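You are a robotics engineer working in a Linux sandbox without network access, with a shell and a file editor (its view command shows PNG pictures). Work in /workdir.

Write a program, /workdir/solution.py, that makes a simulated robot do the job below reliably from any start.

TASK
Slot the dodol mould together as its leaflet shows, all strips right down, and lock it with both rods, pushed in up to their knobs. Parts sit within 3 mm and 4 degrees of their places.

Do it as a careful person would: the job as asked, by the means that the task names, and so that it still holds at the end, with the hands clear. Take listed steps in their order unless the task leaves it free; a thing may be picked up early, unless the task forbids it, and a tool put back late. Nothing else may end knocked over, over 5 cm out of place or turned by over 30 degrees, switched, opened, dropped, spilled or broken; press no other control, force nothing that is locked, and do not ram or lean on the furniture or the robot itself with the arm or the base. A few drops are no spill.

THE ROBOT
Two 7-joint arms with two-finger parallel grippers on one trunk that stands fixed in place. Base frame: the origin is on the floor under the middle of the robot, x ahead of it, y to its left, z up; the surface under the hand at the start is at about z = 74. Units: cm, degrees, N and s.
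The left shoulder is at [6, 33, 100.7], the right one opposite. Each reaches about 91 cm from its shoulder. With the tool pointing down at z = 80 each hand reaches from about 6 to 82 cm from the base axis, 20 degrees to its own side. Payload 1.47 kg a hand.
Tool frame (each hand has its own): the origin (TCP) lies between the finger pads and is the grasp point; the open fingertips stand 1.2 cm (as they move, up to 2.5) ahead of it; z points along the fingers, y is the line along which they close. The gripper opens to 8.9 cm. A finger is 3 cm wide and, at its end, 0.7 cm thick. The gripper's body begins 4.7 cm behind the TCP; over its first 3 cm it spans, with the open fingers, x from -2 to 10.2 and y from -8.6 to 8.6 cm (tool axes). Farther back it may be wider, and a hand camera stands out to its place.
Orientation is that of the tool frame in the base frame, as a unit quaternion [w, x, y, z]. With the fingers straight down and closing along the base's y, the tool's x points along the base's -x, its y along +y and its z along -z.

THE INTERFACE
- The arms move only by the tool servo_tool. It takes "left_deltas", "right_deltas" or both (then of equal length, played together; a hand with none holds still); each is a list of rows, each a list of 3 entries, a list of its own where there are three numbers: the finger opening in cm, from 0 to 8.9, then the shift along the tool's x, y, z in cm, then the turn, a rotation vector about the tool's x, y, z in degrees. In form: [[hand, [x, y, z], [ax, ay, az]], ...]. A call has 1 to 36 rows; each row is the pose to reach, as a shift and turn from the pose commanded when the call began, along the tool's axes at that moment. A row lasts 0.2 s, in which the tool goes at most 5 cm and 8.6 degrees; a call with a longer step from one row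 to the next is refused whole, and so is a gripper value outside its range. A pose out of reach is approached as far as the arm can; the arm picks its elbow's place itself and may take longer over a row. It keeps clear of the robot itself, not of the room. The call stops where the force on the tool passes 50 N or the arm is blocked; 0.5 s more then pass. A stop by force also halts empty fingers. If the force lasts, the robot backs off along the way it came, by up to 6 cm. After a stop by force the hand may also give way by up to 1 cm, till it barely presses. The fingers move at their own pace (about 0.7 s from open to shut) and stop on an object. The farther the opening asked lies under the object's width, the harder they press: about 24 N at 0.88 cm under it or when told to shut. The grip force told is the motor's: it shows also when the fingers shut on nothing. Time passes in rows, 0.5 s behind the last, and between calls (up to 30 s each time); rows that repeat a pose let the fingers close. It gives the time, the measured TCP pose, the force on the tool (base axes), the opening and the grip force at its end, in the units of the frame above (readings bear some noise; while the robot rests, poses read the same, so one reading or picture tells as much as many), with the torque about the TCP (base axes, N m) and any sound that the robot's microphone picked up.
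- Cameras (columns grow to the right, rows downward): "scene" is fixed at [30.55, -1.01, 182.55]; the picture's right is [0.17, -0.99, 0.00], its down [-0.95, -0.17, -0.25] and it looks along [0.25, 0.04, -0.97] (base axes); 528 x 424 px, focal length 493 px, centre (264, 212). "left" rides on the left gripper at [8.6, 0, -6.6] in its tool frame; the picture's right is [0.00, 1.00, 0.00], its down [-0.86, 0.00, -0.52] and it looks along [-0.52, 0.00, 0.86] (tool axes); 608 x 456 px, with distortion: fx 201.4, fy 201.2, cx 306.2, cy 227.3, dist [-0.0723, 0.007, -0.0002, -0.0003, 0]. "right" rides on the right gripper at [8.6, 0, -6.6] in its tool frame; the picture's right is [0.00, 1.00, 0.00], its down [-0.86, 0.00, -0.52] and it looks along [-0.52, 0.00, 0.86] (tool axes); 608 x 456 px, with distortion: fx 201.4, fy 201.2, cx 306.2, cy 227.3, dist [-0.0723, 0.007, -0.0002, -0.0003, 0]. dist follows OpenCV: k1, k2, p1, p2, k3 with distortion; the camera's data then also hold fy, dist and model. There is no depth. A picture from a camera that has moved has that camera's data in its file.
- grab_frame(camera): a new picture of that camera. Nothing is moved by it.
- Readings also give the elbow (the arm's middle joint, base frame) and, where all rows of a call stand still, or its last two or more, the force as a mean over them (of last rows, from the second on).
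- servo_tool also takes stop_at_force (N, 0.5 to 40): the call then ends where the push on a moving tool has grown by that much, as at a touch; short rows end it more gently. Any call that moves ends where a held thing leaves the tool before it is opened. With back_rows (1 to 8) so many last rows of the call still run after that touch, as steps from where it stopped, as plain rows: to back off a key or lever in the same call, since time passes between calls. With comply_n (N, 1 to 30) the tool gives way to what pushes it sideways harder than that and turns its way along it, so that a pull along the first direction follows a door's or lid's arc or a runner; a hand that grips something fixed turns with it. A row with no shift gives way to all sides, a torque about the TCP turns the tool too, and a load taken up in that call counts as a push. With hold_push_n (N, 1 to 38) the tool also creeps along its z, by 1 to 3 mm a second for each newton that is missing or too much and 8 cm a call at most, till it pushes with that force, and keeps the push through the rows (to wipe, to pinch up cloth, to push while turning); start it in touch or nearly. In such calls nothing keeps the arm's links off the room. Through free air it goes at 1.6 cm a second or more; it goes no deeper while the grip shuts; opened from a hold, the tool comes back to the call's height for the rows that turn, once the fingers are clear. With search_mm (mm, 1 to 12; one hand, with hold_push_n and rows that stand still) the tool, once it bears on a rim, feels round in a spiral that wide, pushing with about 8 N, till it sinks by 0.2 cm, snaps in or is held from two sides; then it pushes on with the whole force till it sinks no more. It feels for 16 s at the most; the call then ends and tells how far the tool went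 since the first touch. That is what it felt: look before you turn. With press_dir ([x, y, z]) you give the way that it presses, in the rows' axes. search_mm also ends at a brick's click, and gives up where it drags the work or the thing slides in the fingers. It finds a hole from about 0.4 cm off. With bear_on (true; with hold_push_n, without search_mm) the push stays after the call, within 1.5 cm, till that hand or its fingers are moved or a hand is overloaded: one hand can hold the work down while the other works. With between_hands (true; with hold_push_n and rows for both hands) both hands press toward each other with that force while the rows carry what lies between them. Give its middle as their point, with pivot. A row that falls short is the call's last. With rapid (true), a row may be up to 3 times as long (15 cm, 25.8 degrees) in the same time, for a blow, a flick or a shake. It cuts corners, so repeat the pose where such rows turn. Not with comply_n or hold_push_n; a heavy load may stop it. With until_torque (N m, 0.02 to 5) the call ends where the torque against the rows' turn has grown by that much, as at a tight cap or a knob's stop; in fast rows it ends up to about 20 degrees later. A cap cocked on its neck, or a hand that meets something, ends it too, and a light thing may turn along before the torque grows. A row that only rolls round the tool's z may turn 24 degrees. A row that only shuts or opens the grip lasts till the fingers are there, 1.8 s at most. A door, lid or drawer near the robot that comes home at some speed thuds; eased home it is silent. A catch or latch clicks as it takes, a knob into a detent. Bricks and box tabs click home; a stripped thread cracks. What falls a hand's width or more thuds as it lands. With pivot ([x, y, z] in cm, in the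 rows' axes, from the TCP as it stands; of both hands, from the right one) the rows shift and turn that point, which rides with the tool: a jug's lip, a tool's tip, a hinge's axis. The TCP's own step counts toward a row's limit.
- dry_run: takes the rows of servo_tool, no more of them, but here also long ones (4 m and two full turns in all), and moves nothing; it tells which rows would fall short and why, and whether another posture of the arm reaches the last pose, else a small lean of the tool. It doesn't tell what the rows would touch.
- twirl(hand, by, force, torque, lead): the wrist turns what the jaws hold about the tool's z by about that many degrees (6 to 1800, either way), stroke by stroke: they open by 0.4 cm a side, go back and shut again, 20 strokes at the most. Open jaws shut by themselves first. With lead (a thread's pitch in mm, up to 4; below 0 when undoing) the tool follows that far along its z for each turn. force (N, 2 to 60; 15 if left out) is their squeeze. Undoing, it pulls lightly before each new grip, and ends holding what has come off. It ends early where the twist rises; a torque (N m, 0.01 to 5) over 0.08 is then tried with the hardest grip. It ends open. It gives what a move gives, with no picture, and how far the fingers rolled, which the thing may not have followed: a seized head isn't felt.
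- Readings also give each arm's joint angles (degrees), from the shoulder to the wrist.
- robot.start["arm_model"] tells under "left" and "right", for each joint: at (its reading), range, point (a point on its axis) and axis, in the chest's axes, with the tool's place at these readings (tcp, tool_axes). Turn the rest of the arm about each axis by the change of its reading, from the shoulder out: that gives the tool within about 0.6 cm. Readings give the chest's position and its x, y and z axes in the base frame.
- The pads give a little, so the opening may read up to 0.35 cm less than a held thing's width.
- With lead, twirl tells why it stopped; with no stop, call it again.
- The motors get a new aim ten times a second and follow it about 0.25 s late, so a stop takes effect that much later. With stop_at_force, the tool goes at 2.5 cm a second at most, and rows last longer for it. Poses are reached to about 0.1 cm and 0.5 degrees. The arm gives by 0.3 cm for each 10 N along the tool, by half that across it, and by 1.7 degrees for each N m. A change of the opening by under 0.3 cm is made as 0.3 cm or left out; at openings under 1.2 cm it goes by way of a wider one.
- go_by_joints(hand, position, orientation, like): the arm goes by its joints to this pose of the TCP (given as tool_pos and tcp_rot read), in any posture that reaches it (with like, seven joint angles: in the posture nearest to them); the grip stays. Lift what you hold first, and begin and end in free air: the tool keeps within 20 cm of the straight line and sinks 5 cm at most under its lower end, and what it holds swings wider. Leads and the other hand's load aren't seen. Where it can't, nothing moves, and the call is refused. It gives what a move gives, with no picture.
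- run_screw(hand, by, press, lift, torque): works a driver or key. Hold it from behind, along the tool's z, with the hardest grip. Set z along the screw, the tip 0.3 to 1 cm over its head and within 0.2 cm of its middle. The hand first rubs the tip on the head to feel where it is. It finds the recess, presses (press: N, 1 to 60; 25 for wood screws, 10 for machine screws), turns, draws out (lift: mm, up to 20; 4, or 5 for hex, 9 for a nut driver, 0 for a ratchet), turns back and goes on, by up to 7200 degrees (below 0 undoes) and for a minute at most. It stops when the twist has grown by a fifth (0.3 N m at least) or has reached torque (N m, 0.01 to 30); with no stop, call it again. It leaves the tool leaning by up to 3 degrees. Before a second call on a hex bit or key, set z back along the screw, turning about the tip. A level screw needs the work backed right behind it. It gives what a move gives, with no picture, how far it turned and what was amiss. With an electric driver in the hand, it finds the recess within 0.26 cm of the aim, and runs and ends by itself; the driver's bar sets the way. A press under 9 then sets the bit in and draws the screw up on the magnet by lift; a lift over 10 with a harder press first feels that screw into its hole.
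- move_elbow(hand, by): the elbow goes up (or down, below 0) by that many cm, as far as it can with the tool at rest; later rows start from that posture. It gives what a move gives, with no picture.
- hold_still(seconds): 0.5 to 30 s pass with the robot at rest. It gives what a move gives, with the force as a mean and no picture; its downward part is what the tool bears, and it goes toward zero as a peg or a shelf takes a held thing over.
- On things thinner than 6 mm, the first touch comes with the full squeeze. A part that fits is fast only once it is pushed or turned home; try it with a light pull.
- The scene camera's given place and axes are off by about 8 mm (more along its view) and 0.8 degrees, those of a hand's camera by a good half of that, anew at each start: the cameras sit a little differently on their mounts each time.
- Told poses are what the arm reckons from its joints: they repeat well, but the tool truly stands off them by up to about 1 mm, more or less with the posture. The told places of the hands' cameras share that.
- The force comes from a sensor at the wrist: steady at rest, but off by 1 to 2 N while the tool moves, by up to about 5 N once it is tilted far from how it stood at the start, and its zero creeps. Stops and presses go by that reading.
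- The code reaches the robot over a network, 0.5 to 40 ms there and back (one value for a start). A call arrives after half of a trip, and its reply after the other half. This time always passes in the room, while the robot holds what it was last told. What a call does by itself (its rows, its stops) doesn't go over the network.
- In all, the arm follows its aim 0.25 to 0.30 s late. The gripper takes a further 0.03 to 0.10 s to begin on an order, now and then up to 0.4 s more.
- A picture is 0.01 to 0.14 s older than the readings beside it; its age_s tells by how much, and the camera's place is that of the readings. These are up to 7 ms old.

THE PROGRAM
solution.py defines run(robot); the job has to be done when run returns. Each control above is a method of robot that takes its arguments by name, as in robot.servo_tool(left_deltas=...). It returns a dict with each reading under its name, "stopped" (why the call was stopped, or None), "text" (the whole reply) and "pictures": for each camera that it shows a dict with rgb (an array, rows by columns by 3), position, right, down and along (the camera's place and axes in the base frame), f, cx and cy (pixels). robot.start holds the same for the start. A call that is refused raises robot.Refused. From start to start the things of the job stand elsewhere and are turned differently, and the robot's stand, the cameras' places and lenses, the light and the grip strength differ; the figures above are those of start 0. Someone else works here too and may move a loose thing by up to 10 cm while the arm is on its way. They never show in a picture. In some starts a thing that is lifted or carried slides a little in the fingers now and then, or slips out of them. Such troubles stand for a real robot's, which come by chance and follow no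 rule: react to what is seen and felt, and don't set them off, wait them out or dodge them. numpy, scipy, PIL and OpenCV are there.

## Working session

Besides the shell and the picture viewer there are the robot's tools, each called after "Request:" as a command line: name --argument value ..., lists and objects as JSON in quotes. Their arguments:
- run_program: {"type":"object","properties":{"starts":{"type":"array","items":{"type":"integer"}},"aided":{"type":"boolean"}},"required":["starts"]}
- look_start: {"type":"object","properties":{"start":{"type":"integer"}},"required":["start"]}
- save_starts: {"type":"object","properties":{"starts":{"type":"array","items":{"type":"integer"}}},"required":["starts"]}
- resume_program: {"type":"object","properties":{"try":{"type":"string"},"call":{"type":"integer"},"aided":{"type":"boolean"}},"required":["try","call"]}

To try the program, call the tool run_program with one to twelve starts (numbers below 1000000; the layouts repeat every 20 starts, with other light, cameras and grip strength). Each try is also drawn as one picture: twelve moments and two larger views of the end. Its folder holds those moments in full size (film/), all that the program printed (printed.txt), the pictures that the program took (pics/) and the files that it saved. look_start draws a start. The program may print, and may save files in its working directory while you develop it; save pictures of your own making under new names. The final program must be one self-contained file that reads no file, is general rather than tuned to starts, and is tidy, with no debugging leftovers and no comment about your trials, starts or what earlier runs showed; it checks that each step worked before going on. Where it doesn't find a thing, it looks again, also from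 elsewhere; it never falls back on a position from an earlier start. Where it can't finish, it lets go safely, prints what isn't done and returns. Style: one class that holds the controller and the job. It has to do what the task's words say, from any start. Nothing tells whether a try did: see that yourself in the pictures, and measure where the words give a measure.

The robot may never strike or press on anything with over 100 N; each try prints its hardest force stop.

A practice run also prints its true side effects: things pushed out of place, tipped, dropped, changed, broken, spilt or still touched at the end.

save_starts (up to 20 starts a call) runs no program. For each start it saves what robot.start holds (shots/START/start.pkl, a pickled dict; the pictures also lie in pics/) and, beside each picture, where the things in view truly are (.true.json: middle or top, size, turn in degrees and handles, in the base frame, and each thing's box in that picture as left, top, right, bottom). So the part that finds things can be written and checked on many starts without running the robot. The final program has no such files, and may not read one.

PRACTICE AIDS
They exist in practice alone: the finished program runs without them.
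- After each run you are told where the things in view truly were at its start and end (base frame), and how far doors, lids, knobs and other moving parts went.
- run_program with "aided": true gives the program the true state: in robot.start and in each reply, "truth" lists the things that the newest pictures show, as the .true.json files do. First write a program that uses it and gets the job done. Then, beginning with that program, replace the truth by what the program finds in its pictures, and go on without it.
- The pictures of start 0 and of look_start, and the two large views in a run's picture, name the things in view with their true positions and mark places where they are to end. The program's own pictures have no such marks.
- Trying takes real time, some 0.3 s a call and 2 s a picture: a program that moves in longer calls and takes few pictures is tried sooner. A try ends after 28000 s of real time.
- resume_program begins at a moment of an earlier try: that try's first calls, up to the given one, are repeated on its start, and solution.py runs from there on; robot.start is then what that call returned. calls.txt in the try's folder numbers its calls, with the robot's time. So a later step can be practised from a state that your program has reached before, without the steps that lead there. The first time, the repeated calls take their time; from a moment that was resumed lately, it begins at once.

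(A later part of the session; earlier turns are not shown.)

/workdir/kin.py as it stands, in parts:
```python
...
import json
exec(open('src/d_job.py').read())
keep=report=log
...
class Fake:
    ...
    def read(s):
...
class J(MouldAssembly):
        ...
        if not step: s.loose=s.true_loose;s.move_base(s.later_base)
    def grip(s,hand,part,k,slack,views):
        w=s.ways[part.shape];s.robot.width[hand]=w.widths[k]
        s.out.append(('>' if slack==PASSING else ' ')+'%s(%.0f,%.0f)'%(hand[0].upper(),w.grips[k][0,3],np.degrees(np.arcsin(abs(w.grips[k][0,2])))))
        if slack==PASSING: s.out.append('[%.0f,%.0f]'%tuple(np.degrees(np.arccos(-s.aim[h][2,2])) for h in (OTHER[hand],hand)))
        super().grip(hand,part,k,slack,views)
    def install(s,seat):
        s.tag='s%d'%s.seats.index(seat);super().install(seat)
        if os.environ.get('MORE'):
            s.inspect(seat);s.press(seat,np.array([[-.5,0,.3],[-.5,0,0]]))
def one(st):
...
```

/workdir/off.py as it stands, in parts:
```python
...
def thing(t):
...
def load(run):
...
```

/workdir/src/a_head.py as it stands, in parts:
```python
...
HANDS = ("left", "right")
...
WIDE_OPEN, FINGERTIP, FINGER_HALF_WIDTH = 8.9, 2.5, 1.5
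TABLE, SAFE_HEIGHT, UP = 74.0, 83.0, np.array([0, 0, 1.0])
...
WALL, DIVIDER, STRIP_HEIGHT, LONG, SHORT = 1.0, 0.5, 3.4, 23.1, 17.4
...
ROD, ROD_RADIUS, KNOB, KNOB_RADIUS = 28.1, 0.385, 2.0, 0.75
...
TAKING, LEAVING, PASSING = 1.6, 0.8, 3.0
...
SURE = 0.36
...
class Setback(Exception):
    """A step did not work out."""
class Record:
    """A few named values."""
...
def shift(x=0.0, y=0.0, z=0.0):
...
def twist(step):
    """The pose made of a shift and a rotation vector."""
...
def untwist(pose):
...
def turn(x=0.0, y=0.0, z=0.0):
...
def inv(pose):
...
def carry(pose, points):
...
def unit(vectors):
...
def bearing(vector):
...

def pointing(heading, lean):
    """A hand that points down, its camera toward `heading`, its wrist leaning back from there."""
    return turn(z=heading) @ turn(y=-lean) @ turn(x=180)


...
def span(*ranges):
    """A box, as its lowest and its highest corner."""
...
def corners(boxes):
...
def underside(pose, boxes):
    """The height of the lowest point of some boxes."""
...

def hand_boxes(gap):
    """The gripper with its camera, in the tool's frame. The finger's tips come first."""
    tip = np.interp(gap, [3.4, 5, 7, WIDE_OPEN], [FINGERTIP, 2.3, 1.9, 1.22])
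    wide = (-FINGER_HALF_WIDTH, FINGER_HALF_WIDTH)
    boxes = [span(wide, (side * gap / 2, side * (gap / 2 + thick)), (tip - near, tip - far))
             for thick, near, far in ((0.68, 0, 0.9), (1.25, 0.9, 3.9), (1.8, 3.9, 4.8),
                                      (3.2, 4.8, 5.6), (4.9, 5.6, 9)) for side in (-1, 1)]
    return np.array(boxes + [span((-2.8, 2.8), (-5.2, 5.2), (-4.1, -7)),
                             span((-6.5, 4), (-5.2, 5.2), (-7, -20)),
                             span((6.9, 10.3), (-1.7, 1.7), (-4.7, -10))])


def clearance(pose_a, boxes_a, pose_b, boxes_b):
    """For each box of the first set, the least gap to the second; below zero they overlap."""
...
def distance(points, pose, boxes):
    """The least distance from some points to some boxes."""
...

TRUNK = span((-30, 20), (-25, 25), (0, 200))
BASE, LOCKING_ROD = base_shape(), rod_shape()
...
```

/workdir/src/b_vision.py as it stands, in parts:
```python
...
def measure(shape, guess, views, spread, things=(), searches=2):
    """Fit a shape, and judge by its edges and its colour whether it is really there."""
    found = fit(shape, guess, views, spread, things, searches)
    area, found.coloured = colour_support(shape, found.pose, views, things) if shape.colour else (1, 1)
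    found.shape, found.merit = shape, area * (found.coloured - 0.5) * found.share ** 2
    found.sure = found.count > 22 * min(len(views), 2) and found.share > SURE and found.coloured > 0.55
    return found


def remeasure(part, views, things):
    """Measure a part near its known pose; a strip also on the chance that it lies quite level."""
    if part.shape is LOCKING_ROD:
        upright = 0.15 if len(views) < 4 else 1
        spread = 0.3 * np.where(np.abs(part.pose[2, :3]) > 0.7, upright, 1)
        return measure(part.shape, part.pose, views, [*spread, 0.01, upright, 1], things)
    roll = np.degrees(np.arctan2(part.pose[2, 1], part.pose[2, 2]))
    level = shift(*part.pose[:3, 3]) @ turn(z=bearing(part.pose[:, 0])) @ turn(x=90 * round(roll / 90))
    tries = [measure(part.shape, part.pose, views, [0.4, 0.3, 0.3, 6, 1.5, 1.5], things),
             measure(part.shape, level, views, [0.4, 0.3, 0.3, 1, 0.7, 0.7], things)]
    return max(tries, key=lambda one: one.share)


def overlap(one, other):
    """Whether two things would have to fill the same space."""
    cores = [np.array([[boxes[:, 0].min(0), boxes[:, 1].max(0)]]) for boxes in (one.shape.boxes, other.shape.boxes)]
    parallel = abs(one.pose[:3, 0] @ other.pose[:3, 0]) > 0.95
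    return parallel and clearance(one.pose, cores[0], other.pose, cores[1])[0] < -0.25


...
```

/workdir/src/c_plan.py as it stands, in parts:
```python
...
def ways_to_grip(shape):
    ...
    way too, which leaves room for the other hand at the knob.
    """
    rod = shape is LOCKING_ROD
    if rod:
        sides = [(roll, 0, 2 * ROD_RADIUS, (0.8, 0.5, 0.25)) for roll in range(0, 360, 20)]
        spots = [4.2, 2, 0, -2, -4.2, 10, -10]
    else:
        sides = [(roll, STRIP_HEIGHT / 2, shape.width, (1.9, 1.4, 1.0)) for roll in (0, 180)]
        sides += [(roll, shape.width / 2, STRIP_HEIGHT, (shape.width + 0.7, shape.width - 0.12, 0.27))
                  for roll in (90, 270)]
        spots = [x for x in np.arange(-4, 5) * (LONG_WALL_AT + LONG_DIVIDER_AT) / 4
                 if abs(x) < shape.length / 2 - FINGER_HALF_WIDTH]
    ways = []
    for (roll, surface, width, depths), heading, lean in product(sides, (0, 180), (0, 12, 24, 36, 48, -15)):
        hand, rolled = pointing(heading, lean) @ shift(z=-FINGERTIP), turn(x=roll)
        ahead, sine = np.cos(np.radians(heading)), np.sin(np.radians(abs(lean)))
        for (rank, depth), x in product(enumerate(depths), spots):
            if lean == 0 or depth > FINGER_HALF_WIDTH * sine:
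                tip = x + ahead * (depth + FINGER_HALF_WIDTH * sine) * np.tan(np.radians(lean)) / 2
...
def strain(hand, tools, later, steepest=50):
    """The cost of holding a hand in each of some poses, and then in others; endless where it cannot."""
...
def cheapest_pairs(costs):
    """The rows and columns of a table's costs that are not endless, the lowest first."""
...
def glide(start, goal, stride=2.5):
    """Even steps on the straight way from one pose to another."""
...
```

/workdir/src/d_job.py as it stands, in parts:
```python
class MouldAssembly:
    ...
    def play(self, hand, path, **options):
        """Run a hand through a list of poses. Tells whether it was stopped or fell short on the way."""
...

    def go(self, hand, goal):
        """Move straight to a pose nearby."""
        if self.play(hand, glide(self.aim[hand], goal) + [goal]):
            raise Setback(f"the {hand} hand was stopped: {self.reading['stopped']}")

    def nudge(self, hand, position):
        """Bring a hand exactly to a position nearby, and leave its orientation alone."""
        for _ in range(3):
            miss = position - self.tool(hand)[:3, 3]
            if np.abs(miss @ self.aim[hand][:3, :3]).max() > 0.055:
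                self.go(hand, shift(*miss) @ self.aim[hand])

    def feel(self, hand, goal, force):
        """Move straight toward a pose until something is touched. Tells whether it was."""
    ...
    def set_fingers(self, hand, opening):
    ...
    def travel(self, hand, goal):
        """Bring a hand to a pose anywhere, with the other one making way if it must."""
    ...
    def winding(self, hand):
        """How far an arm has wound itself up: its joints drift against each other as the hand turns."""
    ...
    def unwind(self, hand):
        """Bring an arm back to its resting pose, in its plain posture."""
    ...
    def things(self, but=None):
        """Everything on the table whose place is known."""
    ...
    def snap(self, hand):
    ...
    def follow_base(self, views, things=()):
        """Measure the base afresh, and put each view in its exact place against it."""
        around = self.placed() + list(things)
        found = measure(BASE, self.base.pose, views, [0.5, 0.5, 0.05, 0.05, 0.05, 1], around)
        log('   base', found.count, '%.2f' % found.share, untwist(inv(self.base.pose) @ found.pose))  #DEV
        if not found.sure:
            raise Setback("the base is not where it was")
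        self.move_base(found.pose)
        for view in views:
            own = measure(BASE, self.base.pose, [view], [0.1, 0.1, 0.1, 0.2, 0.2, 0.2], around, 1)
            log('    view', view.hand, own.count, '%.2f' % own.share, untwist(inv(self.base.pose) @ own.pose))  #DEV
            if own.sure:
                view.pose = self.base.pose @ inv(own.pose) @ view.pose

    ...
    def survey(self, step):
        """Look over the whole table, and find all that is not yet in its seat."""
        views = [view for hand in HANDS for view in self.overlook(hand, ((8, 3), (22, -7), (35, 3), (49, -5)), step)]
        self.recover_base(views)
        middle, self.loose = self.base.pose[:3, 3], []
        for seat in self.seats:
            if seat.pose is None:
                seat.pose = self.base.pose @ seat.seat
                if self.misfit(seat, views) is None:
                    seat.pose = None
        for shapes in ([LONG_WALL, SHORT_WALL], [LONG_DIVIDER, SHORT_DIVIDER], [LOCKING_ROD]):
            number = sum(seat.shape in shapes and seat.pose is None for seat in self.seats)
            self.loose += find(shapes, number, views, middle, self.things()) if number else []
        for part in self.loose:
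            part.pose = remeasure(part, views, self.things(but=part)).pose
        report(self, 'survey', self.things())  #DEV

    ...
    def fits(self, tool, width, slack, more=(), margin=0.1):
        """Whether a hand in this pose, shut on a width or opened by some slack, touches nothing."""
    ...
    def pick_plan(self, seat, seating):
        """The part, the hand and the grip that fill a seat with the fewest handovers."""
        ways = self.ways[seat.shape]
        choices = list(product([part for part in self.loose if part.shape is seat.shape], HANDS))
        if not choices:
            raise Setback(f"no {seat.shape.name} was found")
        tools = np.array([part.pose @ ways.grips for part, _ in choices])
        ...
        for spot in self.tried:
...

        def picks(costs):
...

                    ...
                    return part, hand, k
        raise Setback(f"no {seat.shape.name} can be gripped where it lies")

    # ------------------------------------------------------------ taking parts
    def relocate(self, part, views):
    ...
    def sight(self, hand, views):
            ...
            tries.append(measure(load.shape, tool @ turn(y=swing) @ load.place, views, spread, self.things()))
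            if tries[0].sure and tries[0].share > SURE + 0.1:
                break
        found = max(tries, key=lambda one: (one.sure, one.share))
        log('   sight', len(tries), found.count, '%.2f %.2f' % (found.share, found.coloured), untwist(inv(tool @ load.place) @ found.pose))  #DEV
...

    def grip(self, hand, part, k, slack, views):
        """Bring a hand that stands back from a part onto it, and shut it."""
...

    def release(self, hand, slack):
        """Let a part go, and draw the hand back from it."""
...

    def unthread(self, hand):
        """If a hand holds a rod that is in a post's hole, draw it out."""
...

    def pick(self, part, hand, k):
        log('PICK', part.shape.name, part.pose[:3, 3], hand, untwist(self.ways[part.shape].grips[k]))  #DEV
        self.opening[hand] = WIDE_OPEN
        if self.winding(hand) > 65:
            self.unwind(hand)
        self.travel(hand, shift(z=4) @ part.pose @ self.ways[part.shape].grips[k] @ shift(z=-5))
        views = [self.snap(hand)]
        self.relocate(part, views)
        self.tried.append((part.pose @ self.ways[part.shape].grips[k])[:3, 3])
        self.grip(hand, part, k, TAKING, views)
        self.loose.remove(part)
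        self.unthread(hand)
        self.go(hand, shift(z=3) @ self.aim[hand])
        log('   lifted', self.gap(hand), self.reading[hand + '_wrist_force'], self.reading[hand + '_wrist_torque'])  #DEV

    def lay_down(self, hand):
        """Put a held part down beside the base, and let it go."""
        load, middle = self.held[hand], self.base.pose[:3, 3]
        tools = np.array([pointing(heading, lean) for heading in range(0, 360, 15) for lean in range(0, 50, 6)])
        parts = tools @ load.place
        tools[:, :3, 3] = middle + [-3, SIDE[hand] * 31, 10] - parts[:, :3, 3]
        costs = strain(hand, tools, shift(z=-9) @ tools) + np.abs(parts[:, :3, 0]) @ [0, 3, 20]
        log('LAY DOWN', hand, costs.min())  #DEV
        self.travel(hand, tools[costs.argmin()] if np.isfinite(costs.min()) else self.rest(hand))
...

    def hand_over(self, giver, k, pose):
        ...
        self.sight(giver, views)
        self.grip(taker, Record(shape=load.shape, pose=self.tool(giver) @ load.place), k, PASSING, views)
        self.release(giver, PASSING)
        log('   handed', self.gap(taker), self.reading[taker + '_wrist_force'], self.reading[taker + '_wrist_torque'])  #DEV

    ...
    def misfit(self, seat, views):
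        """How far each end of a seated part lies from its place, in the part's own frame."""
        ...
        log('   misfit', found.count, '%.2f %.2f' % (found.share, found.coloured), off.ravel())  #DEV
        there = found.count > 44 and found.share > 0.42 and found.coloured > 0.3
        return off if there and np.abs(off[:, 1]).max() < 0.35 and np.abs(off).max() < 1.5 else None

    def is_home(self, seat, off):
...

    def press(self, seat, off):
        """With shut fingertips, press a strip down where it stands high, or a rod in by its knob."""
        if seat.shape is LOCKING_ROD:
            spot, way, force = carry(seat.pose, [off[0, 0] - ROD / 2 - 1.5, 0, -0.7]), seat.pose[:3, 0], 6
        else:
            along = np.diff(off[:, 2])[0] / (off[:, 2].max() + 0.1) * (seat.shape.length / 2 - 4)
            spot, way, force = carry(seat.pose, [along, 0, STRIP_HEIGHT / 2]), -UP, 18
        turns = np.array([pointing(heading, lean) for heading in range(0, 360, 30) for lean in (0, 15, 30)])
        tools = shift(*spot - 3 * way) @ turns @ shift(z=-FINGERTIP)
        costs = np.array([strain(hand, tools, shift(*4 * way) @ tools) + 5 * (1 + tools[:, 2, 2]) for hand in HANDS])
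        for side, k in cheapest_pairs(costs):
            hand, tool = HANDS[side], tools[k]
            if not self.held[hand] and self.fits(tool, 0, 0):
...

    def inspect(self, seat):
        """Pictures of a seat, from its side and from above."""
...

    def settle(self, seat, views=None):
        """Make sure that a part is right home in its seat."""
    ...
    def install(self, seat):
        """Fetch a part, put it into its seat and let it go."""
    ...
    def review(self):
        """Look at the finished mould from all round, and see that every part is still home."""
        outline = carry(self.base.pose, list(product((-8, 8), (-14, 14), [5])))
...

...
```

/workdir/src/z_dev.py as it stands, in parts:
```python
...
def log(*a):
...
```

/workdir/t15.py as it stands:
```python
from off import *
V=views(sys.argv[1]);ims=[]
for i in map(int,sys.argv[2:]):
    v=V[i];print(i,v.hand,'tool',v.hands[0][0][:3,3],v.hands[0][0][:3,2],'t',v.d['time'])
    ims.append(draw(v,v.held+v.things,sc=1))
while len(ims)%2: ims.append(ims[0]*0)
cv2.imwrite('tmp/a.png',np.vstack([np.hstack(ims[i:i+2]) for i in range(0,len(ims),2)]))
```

```bash
cd /workdir && python3 - <<'EOF'
def sub(path, old, new, count=1):
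    s=open(path).read()
    assert s.count(old)>=1, (path, old)
    open(path,'w').write(s.replace(old,new,count))
def between(path,a,b,new):
    s=open(path).read();i=s.index(a);j=s.index(b,i);open(path,'w').write(s[:i]+new+s[j:])
A,B,C,D,Z='src/a_head.py','src/b_vision.py','src/c_plan.py','src/d_job.py','src/z_dev.py'
sub(C,'''        sides += [(roll, shape.width / 2, STRIP_HEIGHT, (shape.width + 0.7, shape.width - 0.12, 0.27))
                  for roll in (90, 270)]
''','''        sides += [(roll, shape.width / 2, STRIP_HEIGHT, (shape.width + 0.7, shape.width - 0.15)) for roll in (90, 270)]
''')
sub(B,'''    found.sure = found.count > 22 * min(len(views), 2) and found.share > SURE and found.coloured > 0.55
''','''    in_sight = found.count > 22 * min(len(views), 2)
    found.sure = in_sight and found.share > SURE and found.coloured > 0.55
    found.likely = found.sure or in_sight and found.share > 0.62 - 0.6 * min(found.coloured, 0.33)
''')
sub(B,'''    """Fit a shape, and judge by its edges and its colour whether it is really there."""''',
'''    """Fit a shape, and judge by its edges and its colour whether it is really there.

    It is `sure` if both agree. It is `likely`, which will do for a thing that is expected there,
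    if its edges are clear although shadow has taken its colour.
    """''')
between(B,'def remeasure','def overlap','''def remeasure(part, views, things):
    """Measure a part near its known pose. A strip may well lie level, and right on the table."""
    if part.shape is LOCKING_ROD:
        upright = 0.15 if len(views) < 4 else 1
        spread = 0.3 * np.where(np.abs(part.pose[2, :3]) > 0.7, upright, 1)
        return measure(part.shape, part.pose, views, [*spread, 0.01, upright, 1], things)
    tries = [measure(part.shape, part.pose, views, [0.4, 0.3, 0.3, 6, 1.5, 1.5], things),
             measure(part.shape, levelled(part.pose), views, [0.4, 0.3, 0.3, 1, 0.7, 0.7], things)]
    found, points = max(tries, key=lambda one: one.share), corners(part.shape.boxes)
    bedded = shift(z=TABLE - underside(levelled(found.pose), part.shape.boxes)) @ levelled(found.pose)
    if np.abs(carry(bedded, points) - carry(found.pose, points)).max() < 0.48:
        found.pose = bedded
    return found


''')
sub(A,'''def pointing(heading, lean):''','''def levelled(pose):
    """The nearest pose in which x is level and y or z stands upright."""
    roll = np.degrees(np.arctan2(pose[2, 1], pose[2, 2]))
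    return shift(*pose[:3, 3]) @ turn(z=bearing(pose[:, 0])) @ turn(x=90 * round(roll / 90))


def pointing(heading, lean):''')
between(D,'    def go(self','    def nudge','''    def go(self, hand, goal):
        """Move straight to a pose nearby. An arm that was pressing on something takes two goes."""
        for _ in range(2):
            if not self.play(hand, glide(self.aim[hand], goal) + [goal]):
                return
            if self.reading["stopped"]:
                break
        raise Setback(f"the {hand} hand was held up on its way")

''')
sub(D,'''        raise Setback(f"no {seat.shape.name} can be gripped where it lies")
''','''        for part, _ in choices:
            if abs(part.pose[2, 1]) > 0.7 or not any(picks(costs)):
                self.drag(part)
        raise Setback(f"no {seat.shape.name} can be gripped where it lies")
''')
sub(D,'''        if not found.sure:
            raise Setback(f"a {part.shape.name} is not where it was")''','''        if not found.likely:
            raise Setback(f"a {part.shape.name} is not where it was")''')
sub(D,'''            if tries[0].sure and tries[0].share > SURE + 0.1:''','''            if tries[0].likely and tries[0].share > 0.5:''')
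sub(D,'''key=lambda one: (one.sure, one.share))''','''key=lambda one: (one.likely, one.share))''')
sub(D,'''        if not found.sure:
            raise Setback(f"the {load.shape.name} is not seen''','''        if not found.likely:
            raise Setback(f"the {load.shape.name} is not seen''')
between(D,'    def grip(self','    def release','''    def reach_round(self, hand, part, k, slack, views, deeper=0.0):
        """Bring open fingers round a part, and deeper if nothing stops them. Tells how far short they stay."""
        grip, width = self.ways[part.shape].grips[k], self.ways[part.shape].widths[k]
        self.opening[hand] = width + slack
        self.go(hand, part.pose @ grip @ shift(z=-5))
        touched = self.feel(hand, part.pose @ grip @ shift(z=deeper), 5)
        self.relocate(part, views + [self.snap(hand)])
        miss = untwist(inv(self.tool(hand)) @ part.pose @ grip)
        log('   grip miss', miss, touched, self.tool(hand)[:3, 3])  #DEV
        if abs(miss[0]) > 1 or abs(miss[1]) > slack / 2 or miss[2] > 1.2:
            raise Setback(f"the fingers did not get round the {part.shape.name}")
        lift = (touched or miss[2] > 0.15 - deeper) * (0.08 + FINGERTIP - hand_boxes(width + slack)[0, 1, 2])
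        self.go(hand, self.aim[hand] @ twist(miss * [0, 1, 0, 0, 0, 1]) @ shift(z=-lift * bool(deeper)))
        return miss[2]

    def grip(self, hand, part, k, slack):
        """Shut the fingers that stand round a part."""
        grip, width = self.ways[part.shape].grips[k], self.ways[part.shape].widths[k]
        place = twist(untwist(inv(self.tool(hand)) @ part.pose @ grip) * [1, 0, 1, 0, 1, 0]) @ inv(grip)
        self.set_fingers(hand, 0)
        log('   shut', self.gap(hand), self.reading[hand + '_wrist_force'], self.reading[hand + '_wrist_torque'])  #DEV
        if not max(width - 0.45, 0.12) < self.gap(hand) < width + 0.2:
            self.set_fingers(hand, width + slack)
            raise Setback(f"the fingers did not close on the {part.shape.name}")
        self.held[hand] = Record(shape=part.shape, place=place, width=width, gap=self.gap(hand), next_poses=[])

    def bearing_finger(self, hand):
        """Press lightly on what stopped the open fingers. Tells the side on which it lies."""
        start, before = self.aim[hand], self.reading[hand + "_wrist_torque"]
        self.play(hand, [start @ shift(z=0.6)] * 3)
        lever = np.cross(-start[:3, 2], np.subtract(self.reading[hand + "_wrist_torque"], before))
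        log('   bearing', lever, self.reading[hand + '_wrist_force'])  #DEV
        self.go(hand, start @ shift(z=-6))
        return start[:3, 1] * np.sign(lever @ start[:3, 1])

    def touch(self, shape, pose, spot, way, force, beyond):
        """Push on a spot of a part with shut fingertips, up to a force or a distance. Tells which hand did."""
        turns = np.array([pointing(heading, lean) for heading in range(0, 360, 15) for lean in (0, 15, 30)])
        tools = shift(*spot - 5 * way) @ turns @ shift(z=-FINGERTIP)
        awry = 5 * (1 + tools[:, 2, 2]) + np.abs(tools[:, :3, 1] @ pose[:3, 0])
        for side, k in cheapest_pairs(np.array([strain(hand, tools, shift(*5 * way) @ tools) + awry for hand in HANDS])):
            hand, tool, gap = HANDS[side], tools[k], clearance(tools[k], hand_boxes(0)[:2], pose, shape.boxes).min()
            if self.fits(shift(*(gap - 0.3) * way) @ tool, 0, 0):
                log('TOUCH', hand, untwist(tool), gap)  #DEV
                self.opening[hand] = 0
                self.travel(hand, tool)
                self.feel(hand, shift(*(gap + beyond) * way) @ tool, force)
                return hand
        raise Setback(f"no hand gets at the {shape.name}")

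    def drag(self, part, obstacle=(0, 0, 0)):
        """Drag a part sideways by its top: away from an obstacle, off what props it up, or into the open."""
        top = part.pose[:3, np.abs(part.pose[2, :3]).argmax()]
        wanted, across = top * np.sign(top[2]) - obstacle, unit(np.cross(UP, part.pose[:3, 0]))

        def merit(way):
            moved = shift(*2 * way) @ part.pose
            gaps = [clearance(moved, part.shape.boxes, thing.pose, thing.shape.boxes).min() for thing in self.things(but=part)]
            return min(gaps + [6]) + 20 * way @ wanted

        way = max(across, -across, key=merit)
        log('DRAG', part.shape.name, way)  #DEV
        hand = self.touch(part.shape, part.pose, part.pose[:3, 3], -UP, 3, 0.8)
        self.play(hand, [self.aim[hand]] * 2 + glide(self.aim[hand], shift(*2.1 * way) @ self.aim[hand], 0.3), hold_push_n=5)
        self.go(hand, shift(z=4) @ self.aim[hand])
        raise Setback(f"a {part.shape.name} had to be drawn into the open")

''')
between(D,'    def pick(self','    def lay_down','''    def pick(self, part, hand, k):
        """Take a part up. Round a rod or a flat strip the fingers go down till they touch."""
        grip, flat = self.ways[part.shape].grips[k], self.ways[part.shape].widths[k] == STRIP_HEIGHT
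        log('PICK', part.shape.name, part.pose[:3, 3], hand, untwist(grip))  #DEV
        self.opening[hand] = WIDE_OPEN
        if self.winding(hand) > 65:
            self.unwind(hand)
        self.travel(hand, shift(z=4) @ part.pose @ grip @ shift(z=-5))
        views = [self.snap(hand)]
        self.relocate(part, views)
        self.tried.append((part.pose @ grip)[:3, 3])
        short = self.reach_round(hand, part, k, TAKING, views, 0.7 if flat or part.shape is LOCKING_ROD else 0)
        if flat and short > 0:
            self.drag(part, self.bearing_finger(hand))
        if short > 0.6:
            raise Setback(f"the fingers did not get down round the {part.shape.name}")
        self.grip(hand, part, k, TAKING)
        self.loose.remove(part)
        self.unthread(hand)
        self.go(hand, shift(z=3) @ self.aim[hand])
        log('   lifted', self.gap(hand), self.reading[hand + '_wrist_force'], self.reading[hand + '_wrist_torque'])  #DEV

''')
sub(D,'''        self.grip(taker, Record(shape=load.shape, pose=self.tool(giver) @ load.place), k, PASSING, views)
''','''        part = Record(shape=load.shape, pose=self.tool(giver) @ load.place)
        if self.reach_round(taker, part, k, PASSING, views) > 0.6:
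            raise Setback(f"the {taker} hand did not get round the {load.shape.name}")
        self.grip(taker, part, k, PASSING)
''')
sub(D,'''        there = found.count > 44 and found.share > 0.42 and found.coloured > 0.3
        return off if there and''','''        return off if found.likely and found.share > 0.42 and''')
between(D,'    def press(self','    def inspect','''    def press(self, seat, off):
        """Press a strip down where it stands high, or a rod in by its knob."""
        pose = seat.pose @ shift(*off.mean(0))
        if seat.shape is LOCKING_ROD:
            way = seat.pose[:3, 0]
            hand = self.touch(seat.shape, pose, carry(pose, [-ROD / 2, 0, -0.7]), way, 5, 0.4 - off[0, 0])
        else:
            along, way = np.diff(off[:, 2])[0] / (off[:, 2].max() + 0.1) * (seat.shape.length / 2 - 4), -UP
            hand = self.touch(seat.shape, pose, carry(pose, [along, 0, STRIP_HEIGHT / 2]), way, 15, 2 + off[:, 2].max())
        self.go(hand, shift(*-4 * way) @ self.aim[hand])

''')
sub(D,'''        """Look at the finished mould from all round, and see that every part is still home."""''',
'''        """Look at the finished mould from all round. The rods and short strips hold the long ones down."""''')
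sub(D,'''        for seat in self.seats:
            seat.done = self.is_home(seat, self.misfit(seat, views))
        for seat in self.seats:
            if not seat.done:
                self.settle(seat)
''','''        for seat in self.seats:
            if seat.shape.length != LONG and not self.is_home(seat, self.misfit(seat, views)):
                seat.done = False
                self.settle(seat)
''')
s=open('kin.py').read()
s=s.replace('def grip(s,hand,part,k,slack,views):','def grip(s,hand,part,k,slack):').replace('super().grip(hand,part,k,slack,views)','super().grip(hand,part,k,slack)')
s=s.replace("    def install(s,seat):","    def drag(s,part,o=(0,0,0)):\n        s.out.append(' DRAG')\n        try:super().drag(part,o)\n        finally:\n            m=[h for h in HANDS if s.opening[h]==0]\n            if m:part.pose=levelled(shift(*(s.aim[m[0]][:3,3]-part.pose[:3,3])*[1,1,0])@part.pose);part.pose=shift(z=74-underside(part.pose,part.shape.boxes))@part.pose\n    def install(s,seat):")
open('kin.py','w').write(s)
EOF
./build.sh; MORE=1 timeout 570 python3 kin.py 0 4 10 11 13 | grep -v '^     \[\] \[\]'
```

```text
1634 solution.py
0 [55.  8.] -6 cpu14 t847 calls332 n12  L(0,0) L(2,0)>R(-5,0)[30,60] L(0,0) L(0,0) L(0,0) R(0,0) L(0,0) R(0,0) R(0,0) L(4,0)>R(-14,12)[0,12] L(4,0)>R(-14,12)[0,12]
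4 [65. -1.] 1 cpu12 t819 calls329 n12  L(3,15) L(0,0) L(0,0) L(0,0) R(-5,0) R(2,0)>L(-5,0)[60,30] R(0,0) R(0,0) R(0,0) L(4,0)>R(-14,12)[0,12] L(4,0)>R(-14,12)[0,12]
10 [67.  3.] 4 cpu12 t840 calls335 n12  L(3,15) L(-9,0)>R(0,15)[30,61] L(0,0) L(0,0) R(0,15) R(0,0) R(0,15) R(-0,12) R(0,0) L(4,0)>R(-14,12)[0,12] L(4,0)>R(-14,12)[0,12]
11 [49.  9.] 4 cpu17 t830 calls330 n12  L(0,0) L(0,15) L(0,0) L(0,15) L(0,0) L(0,0)>R(5,15)[30,61] L(0,0) R(0,0) R(0,0) L(4,0)>R(-14,12)[0,12] L(4,0)>R(-14,12)[0,12]
13 [70. -2.] 6 cpu10 t635 calls235 n12  L(0,0)>R(7,0)[60,30]>L(-5,36)[45,55] L(0,0) L(-3,12) L(0,15) R(-5,0) DRAG DRAG DRAG DRAG DRAG DRAG DRAG
     ['s5 Setback: a short wall had to be drawn into the open', 's5 Setback: no hand gets at the short wall', 's5 Not in place: short wall, short divider, short divider, short divider, rod, rod'] ['s4 R65']
```

```bash
cd /workdir && cat > t14.py <<'EOF'
import kin
from kin import *
kin.log=lambda *a: sys.stdout.write(' '.join(map(str,a))+'\n') if a[0] in('DRAG','TOUCH','SETBACK') else None
old=kin.J.drag
def pp(s,part,o=(0,0,0)):
    sys.stdout.write(str((untwist(part.pose),[(t.shape.name,t.pose[:3,3]) for t in s.loose]))+'\n')
    old(s,part,o)
kin.J.drag=pp
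print(one(13))
EOF
python3 t14.py | cut -c1-330 | head -12; python3 show.py tmp/a.png 1 2 - shots/13/pics/*scene.png
```

```text
(array([ 55.3 , -30.5 ,  74.9 ,  81.84, -77.66, -59.59]), [('short divider', array([ 68.6, -24. ,  76.9])), ('short wall', array([ 55.3, -30.5,  74.9])), ('short divider', array([ 68.3, -33.2,  76.9])), ('short divider', array([ 68.1, -42.4,  76.9])), ('rod', array([64.1, 21.9, 75.6])), ('rod', array([64. , 18.2, 75.6]))])
DRAG short wall [-1.   -0.05  0.  ]
TOUCH right [ 55.3  -30.5   82.4  127.28 127.28   0.  ] 4.133555065150833
SETBACK a short wall had to be drawn into the open
13 [70. -2.] 6 cpu9 t671 calls277 n12  L(0,0)>R(7,0)[60,30]>L(-5,36)[45,55] L(0,0) L(-3,12) L(0,15) R(-5,0) DRAG R(0,0)>L(-5,15)[60,33] R(-0,12) R(-0,12) R(-0,12) L(4,0)>R(-14,12)[0,12] L(4,0)>R(-14,12)[0,12]
     ['s5 Setback: a short wall had to be drawn into the open'] ['s4 R65', 's5 R65']
```

View /workdir/tmp/a.png

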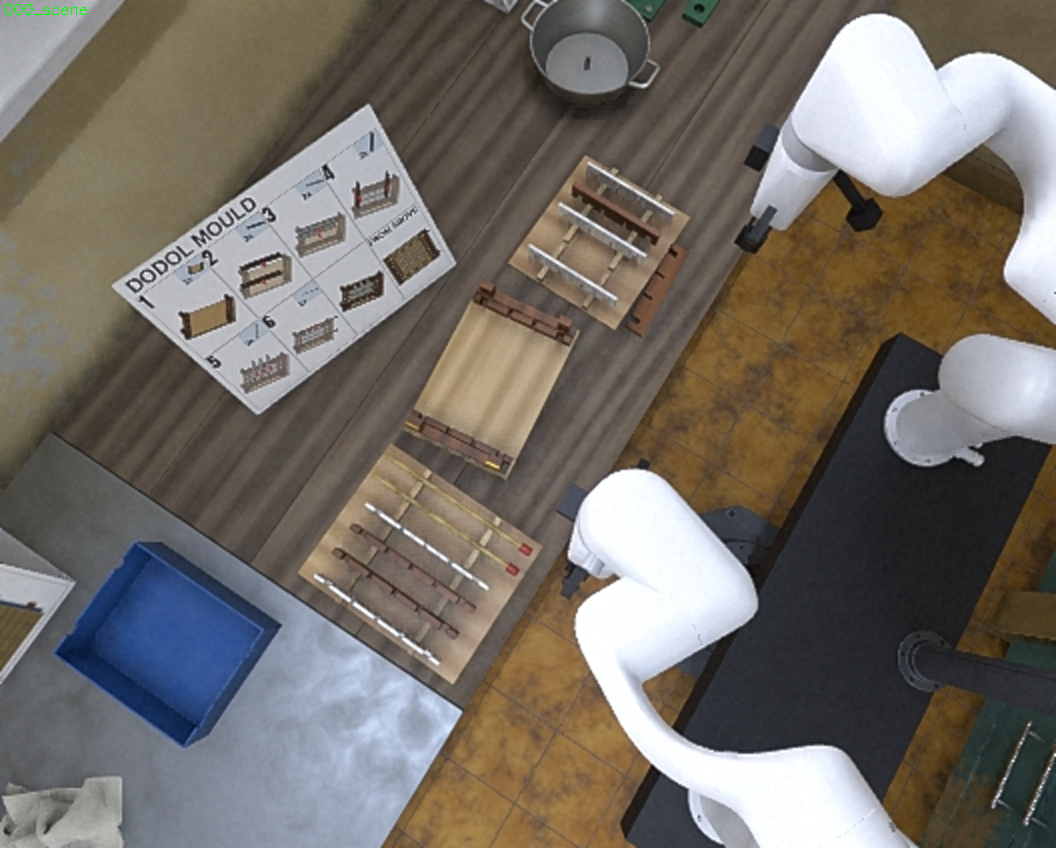

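```bash
cd /workdir && python3 - <<'EOF'
def sub(path, old, new, count=1):
    s=open(path).read()
    assert s.count(old)>=1, (path, old)
    open(path,'w').write(s.replace(old,new,count))
A,B,C,D,Z='src/a_head.py','src/b_vision.py','src/c_plan.py','src/d_job.py','src/z_dev.py'
sub(D,'''        lift = (touched or miss[2] > 0.15 - deeper) * (0.08 + FINGERTIP - hand_boxes(width + slack)[0, 1, 2])
        self.go(hand, self.aim[hand] @ twist(miss * [0, 1, 0, 0, 0, 1]) @ shift(z=-lift * bool(deeper)))
''','''        lift = 0.08 + FINGERTIP - fingertip(width + slack) if touched or deeper else 0
        self.go(hand, self.aim[hand] @ twist(miss * [0, 1, 0, 0, 0, 1]) @ shift(z=-lift))
''')
sub(A,'''def hand_boxes(gap):
    """The gripper with its camera, in the tool's frame. The finger's tips come first."""
    tip = np.interp(gap, [3.4, 5, 7, WIDE_OPEN], [FINGERTIP, 2.3, 1.9, 1.22])
    wide = (-FINGER_HALF_WIDTH, FINGER_HALF_WIDTH)
''','''def fingertip(gap):
    """How far the fingers' tips stand ahead of the tool's origin."""
    return np.interp(gap, [3.4, 5, 7, WIDE_OPEN], [FINGERTIP, 2.3, 1.9, 1.22])


def hand_boxes(gap):
    """The gripper with its camera, in the tool's frame. The fingers' tips come first."""
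    tip, wide = fingertip(gap), (-FINGER_HALF_WIDTH, FINGER_HALF_WIDTH)
''')
sub(A,'TRUNK = span((-30, 20), (-25, 25), (0, 200))','TRUNK = span((-30, 19), (-45, 45), (0, 200))')
EOF
./build.sh
cat > sum.sh <<'EOF'
#!/bin/sh
# short digest of runs: ./sum.sh 018
for d in /workdir/runs/$1*; do echo "== $d"; grep -E 'SETB|DRAG|TOUCH|LAY|RESULT|bearing' $d/log.txt | cut -c1-130 | head -${2:-12}; echo "lowered: $(grep lowered $d/log.txt | awk '{printf "%s ",$3}') adv: $(grep advanced $d/log.txt | awk '{printf "%s ",$4}') $(tail -1 $d/log.txt)"; done
EOF
chmod +x sum.sh
```

```text
1638 solution.py
```

Request:
run_program --starts '[20,30,31,33,37,21]' --aided true

```text
start 20: the program ran to its end; ended at 1200 s after 588 calls; force stops 0; side effects: none; picture: runs/018_start20/film.png
truly, at the start (base frame, cm): mould base middle [55.4, 7.8, 77.5], turned -96.0 degrees; long divider middle [54.1, 48.4, 76.9], turned -2.0 degrees; long mould wall middle [54.9, 53.0, 74.5], turned 1.0 degrees; long mould wall middle [53.8, 39.4, 76.9], turned -2.0 degrees; long divider middle [53.7, 35.4, 76.9], turned -2.0 degrees; short divider middle [53.6, -13.1, 76.9], turned 6.0 degrees; short mould wall middle [54.1, -17.7, 76.9], turned 6.0 degrees; short divider middle [54.6, -22.2, 76.9], turned 6.0 degrees; short mould wall middle [55.1, -26.8, 76.9], turned 6.0 degrees; short divider middle [55.7, -31.4, 76.9], turned 6.0 degrees; locking rod middle [53.6, 31.1, 75.6], turned 178.0 degrees; locking rod middle [53.5, 27.4, 75.6], turned 178.0 degrees; mould strip board middle [54.6, -22.2, 75.1], turned -84.0 degrees; mould rod board middle [53.8, 37.9, 75.1], turned -92.0 degrees
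truly, at the end (base frame, cm): mould base middle [55.4, 7.8, 77.5], turned -96.0 degrees; long divider middle [57.7, 7.6, 77.5], turned -96.0 degrees; long mould wall middle [48.5, 8.5, 77.5], turned -96.0 degrees; long mould wall middle [62.4, 7.1, 77.5], turned -96.0 degrees; long divider middle [53.2, 8.1, 77.5], turned -96.0 degrees; short divider middle [55.9, 12.3, 77.5], turned -6.0 degrees; short mould wall middle [56.4, 17.0, 77.5], turned -6.0 degrees; short divider middle [55.5, 7.8, 77.5], turned -6.0 degrees; short mould wall middle [54.5, -1.4, 77.5], turned -5.0 degrees; short divider middle [55.0, 3.4, 77.5], turned -6.0 degrees; locking rod middle [62.3, 5.9, 79.6], turned -96.0 degrees; locking rod middle [48.3, 7.3, 79.6], turned -96.0 degrees; mould rod board middle [53.8, 37.7, 75.1], turned -92.0 degrees; stirrer pan middle [73.0, -51.5, 77.6], turned -90.0 degrees; mould strip board middle [54.6, -21.2, 75.1], turned -84.0 degrees; blue syrup pan middle [74.0, 68.0, 77.7], turned 0.0 degrees
Setback: the fingers did not get round the long wall
Setback: the fingers did not get round the long wall
Setback: the fingers did not get round the long wall
Setback: the fingers did not get round the long wall
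Setback: a long wall had to be drawn into the open
Setback: the fingers did not get down round the rod
The mould is slotted together and locked.

start 30: the program ran to its end; ended at 1066 s after 571 calls; force stops 0; side effects: none; picture: runs/018_start30/film.png
truly, at the start (base frame, cm): mould base middle [67.2, 3.2, 77.5], turned -86.0 degrees; long divider middle [63.3, 44.2, 76.9], turned 3.0 degrees; long mould wall middle [57.7, 47.7, 74.5], turned 3.0 degrees; long mould wall middle [63.7, 35.2, 76.9], turned 3.0 degrees; long divider middle [63.9, 31.2, 76.9], turned 3.0 degrees; short divider middle [62.0, -17.7, 76.9], turned -3.0 degrees; short mould wall middle [61.8, -22.3, 76.9], turned -3.0 degrees; short divider middle [61.6, -26.9, 76.9], turned -3.0 degrees; short mould wall middle [61.4, -31.5, 76.9], turned -3.0 degrees; short divider middle [61.1, -36.1, 76.9], turned -3.0 degrees; locking rod middle [64.1, 26.9, 75.6], turned -177.0 degrees; locking rod middle [64.3, 23.2, 75.6], turned -177.0 degrees; mould strip board middle [61.6, -26.9, 75.1], turned -93.0 degrees
truly, at the end (base frame, cm): mould base middle [67.2, 3.4, 77.5], turned -87.0 degrees; long divider middle [65.0, 3.3, 77.5], turned -87.0 degrees; long mould wall middle [60.2, 3.0, 77.5], turned -87.0 degrees; long mould wall middle [74.2, 3.8, 77.5], turned 93.0 degrees; long divider middle [69.5, 3.5, 77.5], turned -87.0 degrees; short divider middle [67.2, 3.4, 77.5], turned 3.0 degrees; short mould wall middle [67.7, -5.9, 77.5], turned 3.0 degrees; short divider middle [67.5, -1.1, 77.5], turned 3.0 degrees; short mould wall middle [66.7, 12.6, 77.5], turned -177.0 degrees; short divider middle [66.9, 7.9, 77.5], turned -177.0 degrees;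 locking rod middle [74.3, 2.6, 79.6], turned -87.0 degrees; locking rod middle [60.2, 1.8, 79.6], turned -87.0 degrees; mould rod board middle [63.7, 33.7, 75.1], turned -87.0 degrees; mould strip board middle [61.6, -26.8, 75.1], turned -93.0 degrees; stirrer pan middle [83.0, -56.5, 77.6], turned -90.0 degrees; blue syrup pan middle [84.0, 63.0, 77.7], turned 0.0 degrees
Setback: a long wall had to be drawn into the open
Setback: the fingers did not close on the rod
Setback: the fingers did not close on the rod
Setback: the rod does not go in
The mould is slotted together and locked.

start 31: the program ran to its end; ended at 810 s after 440 calls; force stops 0; side effects: none; picture: runs/018_start31/film.png
truly, at the start (base frame, cm): mould base middle [49.2, 8.8, 77.5], turned -86.0 degrees; long divider middle [44.2, 48.7, 76.9], turned 0.0 degrees; long mould wall middle [46.4, 52.1, 75.7], turned 3.0 degrees; long mould wall middle [44.3, 39.7, 76.9], turned 0.0 degrees; long divider middle [44.3, 35.7, 76.9], turned 0.0 degrees; short divider middle [44.9, -13.5, 76.9], turned 11.0 degrees; short mould wall middle [45.8, -18.0, 76.9], turned 11.0 degrees; short divider middle [46.7, -22.5, 76.9], turned 11.0 degrees; short mould wall middle [33.9, -25.6, 74.5], turned -78.0 degrees; short divider middle [48.5, -31.5, 76.9], turned 11.0 degrees; locking rod middle [44.4, 31.4, 75.6], turned -180.0 degrees; locking rod middle [44.4, 27.7, 75.6], turned -180.0 degrees; mould strip board middle [46.7, -22.5, 75.1], turned -79.0 degrees; mould rod board middle [44.3, 38.2, 75.1], turned -89.0 degrees; mould leaflet middle [82.2, 7.8, 87.3], turned -74.0 degrees
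truly, at the end (base frame, cm): mould base middle [49.2, 8.8, 77.5], turned -86.0 degrees; long divider middle [47.0, 8.7, 77.5], turned -86.0 degrees; long mould wall middle [56.2, 9.3, 77.5], turned -86.0 degrees; long mould wall middle [42.3, 8.4, 77.5], turned -86.0 degrees; long divider middle [51.5, 9.0, 77.5], turned -86.0 degrees; short divider middle [49.0, 13.3, 77.5], turned 4.0 degrees; short mould wall middle [48.7, 18.0, 77.5], turned 4.0 degrees; short divider middle [49.3, 8.8, 77.5], turned 4.0 degrees; short mould wall middle [49.9, -0.4, 77.5], turned 4.0 degrees; short divider middle [49.5, 4.4, 77.5], turned 4.0 degrees; locking rod middle [42.4, 7.2, 79.6], turned -86.0 degrees; locking rod middle [56.3, 8.1, 79.6], turned -87.0 degrees; stirrer pan middle [68.0, -51.5, 77.6], turned -90.0 degrees; mould rod board middle [44.3, 38.1, 75.1], turned -90.0 degrees; blue syrup pan middle [69.0, 68.0, 77.7], turned 0.0 degrees; mould strip board middle [46.8, -22.6, 75.1], turned -79.0 degrees
Setback: a short wall had to be drawn into the open
The mould is slotted together and locked.

start 33: the program ran to its end; ended at 805 s after 443 calls; force stops 0; side effects: none; picture: runs/018_start33/film.png
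truly, at the start (base frame, cm): mould base middle [70.4, -2.0, 77.5], turned -84.0 degrees; long divider middle [64.5, 39.2, 76.9], turned -2.0 degrees; long mould wall middle [64.4, 34.7, 76.9], turned -2.0 degrees; long mould wall middle [64.3, 30.2, 76.9], turned -2.0 degrees; long divider middle [64.2, 26.2, 76.9], turned -2.0 degrees; short divider middle [68.6, -24.0, 76.9], turned -2.0 degrees; short mould wall middle [55.3, -30.5, 74.9], turned -87.0 degrees; short divider middle [68.3, -33.2, 76.9], turned -2.0 degrees; short mould wall middle [68.2, -37.8, 76.9], turned -2.0 degrees; short divider middle [68.1, -42.4, 76.9], turned -2.0 degrees; locking rod middle [64.1, 21.9, 75.6], turned 178.0 degrees; locking rod middle [64.0, 18.2, 75.6], turned 178.0 degrees; mould rod board middle [64.2, 28.7, 75.1], turned -92.0 degrees; mould strip board middle [68.3, -33.2, 75.1], turned -92.0 degrees
truly, at the end (base frame, cm): mould base middle [70.4, -2.0, 77.5], turned -84.0 degrees; long divider middle [68.2, -2.2, 77.5], turned 96.0 degrees; long mould wall middle [63.4, -2.7, 77.5], turned -84.0 degrees; long mould wall middle [77.3, -1.2, 77.5], turned -84.0 degrees; long divider middle [72.6, -1.7, 77.5], turned 96.0 degrees; short divider middle [69.9, 2.5, 77.5], turned 6.0 degrees; short mould wall middle [71.3, -11.2, 77.5], turned 6.0 degrees; short divider middle [70.9, -6.4, 77.5], turned 6.0 degrees; short mould wall middle [69.4, 7.2, 77.5], turned 6.0 degrees; short divider middle [70.4, -1.9, 77.5], turned 6.0 degrees; locking rod middle [77.5, -2.4, 79.6], turned -84.0 degrees; locking rod middle [63.6, -3.9, 79.6], turned -84.0 degrees; mould strip board middle [68.3, -33.1, 75.1], turned -92.0 degrees; mould rod board middle [64.2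, 28.8, 75.1], turned -92.0 degrees; blue syrup pan middle [89.0, 58.0, 77.7], turned 0.0 degrees; stirrer pan middle [88.0, -61.5, 77.6], turned -90.0 degrees
Setback: a short wall had to be drawn into the open
The mould is slotted together and locked.

start 37: the program ran to its end; ended at 740 s after 424 calls; force stops 0; side effects: none; picture: runs/018_start37/film.png
truly, at the start (base frame, cm): mould base middle [68.7, 8.1, 77.5], turned -85.0 degrees; long divider middle [69.0, 47.9, 76.9], turned 0.0 degrees; long mould wall middle [69.0, 43.4, 76.9], turned 0.0 degrees; long mould wall middle [69.0, 38.9, 76.9], turned 0.0 degrees; long divider middle [69.0, 34.9, 76.9], turned 0.0 degrees; short divider middle [67.6, -13.2, 76.9], turned 1.0 degrees; short mould wall middle [67.7, -17.8, 76.9], turned 1.0 degrees; short divider middle [67.7, -22.4, 76.9], turned 1.0 degrees; short mould wall middle [67.8, -27.0, 76.9], turned 1.0 degrees; short divider middle [67.8, -31.6, 76.9], turned 1.0 degrees; locking rod middle [69.1, 30.6, 75.6], turned -180.0 degrees; locking rod middle [69.1, 26.9, 75.6], turned -180.0 degrees; gear arm middle [76.5, -80.9, 78.6], turned -90.0 degrees
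truly, at the end (base frame, cm): mould base middle [68.7, 8.2, 77.5], turned -85.0 degrees; long divider middle [66.4, 8.0, 77.5], turned -85.0 degrees; long mould wall middle [75.7, 8.8, 77.5], turned -85.0 degrees; long mould wall middle [61.7, 7.5, 77.5], turned -85.0 degrees; long divider middle [70.9, 8.4, 77.5], turned -85.0 degrees; short divider middle [68.3, 12.7, 77.5], turned 5.0 degrees; short mould wall middle [69.5, -1.0, 77.5], turned 5.0 degrees; short divider middle [68.7, 8.2, 77.5], turned 5.0 degrees; short mould wall middle [67.8, 17.4, 77.5], turned 5.0 degrees; short divider middle [69.1, 3.7, 77.5], turned 5.0 degrees; locking rod middle [61.8, 6.4, 79.6], turned -85.0 degrees; locking rod middle [75.8, 7.7, 79.6], turned -85.0 degrees; mould rod board middle [69.0, 37.5, 75.1], turned -90.0 degrees; mould strip board middle [67.7, -22.4, 75.1], turned -89.0 degrees; stirrer pan middle [88.0, -51.5, 77.6], turned -90.0 degrees
The mould is slotted together and locked.

start 21: the program ran to its end; ended at 687 s after 392 calls; force stops 0; side effects: none; picture: runs/018_start21/film.png
truly, at the start (base frame, cm): mould base middle [66.9, 2.2, 77.5], turned -88.0 degrees; long divider middle [63.5, 43.0, 76.9], turned 4.0 degrees; long mould wall middle [63.8, 38.5, 76.9], turned 4.0 degrees; long mould wall middle [64.0, 34.0, 76.9], turned 4.0 degrees; long divider middle [64.3, 30.1, 76.9], turned 4.0 degrees; short divider middle [62.0, -17.3, 76.9], turned 0.0 degrees; short mould wall middle [56.0, -40.8, 75.7], turned 3.0 degrees; short divider middle [62.0, -26.5, 76.9], turned 0.0 degrees; short mould wall middle [62.0, -31.1, 76.9], turned 0.0 degrees; short divider middle [62.0, -35.7, 76.9], turned 0.0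 degrees; locking rod middle [64.6, 25.8, 75.6], turned -176.0 degrees; locking rod middle [64.9, 22.1, 75.6], turned -176.0 degrees; mould strip board middle [62.0, -26.5, 75.1], turned -90.0 degrees; mould rod board middle [64.1, 32.5, 75.1], turned -86.0 degrees
truly, at the end (base frame, cm): mould base middle [66.9, 2.2, 77.5], turned -88.0 degrees; long divider middle [64.7, 2.1, 77.5], turned -88.0 degrees; long mould wall middle [73.9, 2.5, 77.5], turned 92.0 degrees; long mould wall middle [59.9, 1.9, 77.5], turned -88.0 degrees; long divider middle [69.2, 2.3, 77.5], turned 92.0 degrees; short divider middle [66.9, 2.2, 77.5], turned 2.0 degrees; short mould wall middle [67.2, -7.0, 77.5], turned 2.0 degrees; short divider middle [67.1, -2.3, 77.5], turned 2.0 degrees; short mould wall middle [66.6, 11.5, 77.5], turned -178.0 degrees; short divider middle [66.8, 6.8, 77.5], turned -178.0 degrees; locking rod middle [74.1, 1.3, 79.6], turned -88.0 degrees; locking rod middle [60.0, 0.8, 79.6], turned -88.0 degrees; mould rod board middle [64.1, 32.6, 75.1], turned -86.0 degrees; mould strip board middle [62.0, -26.5, 75.1], turned -90.0 degrees; stirrer pan middle [83.0, -56.5, 77.6], turned -90.0 degrees; blue syrup pan middle [84.0, 63.0, 77.7], turned 0.0 degrees
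The mould is slotted together and locked.
```

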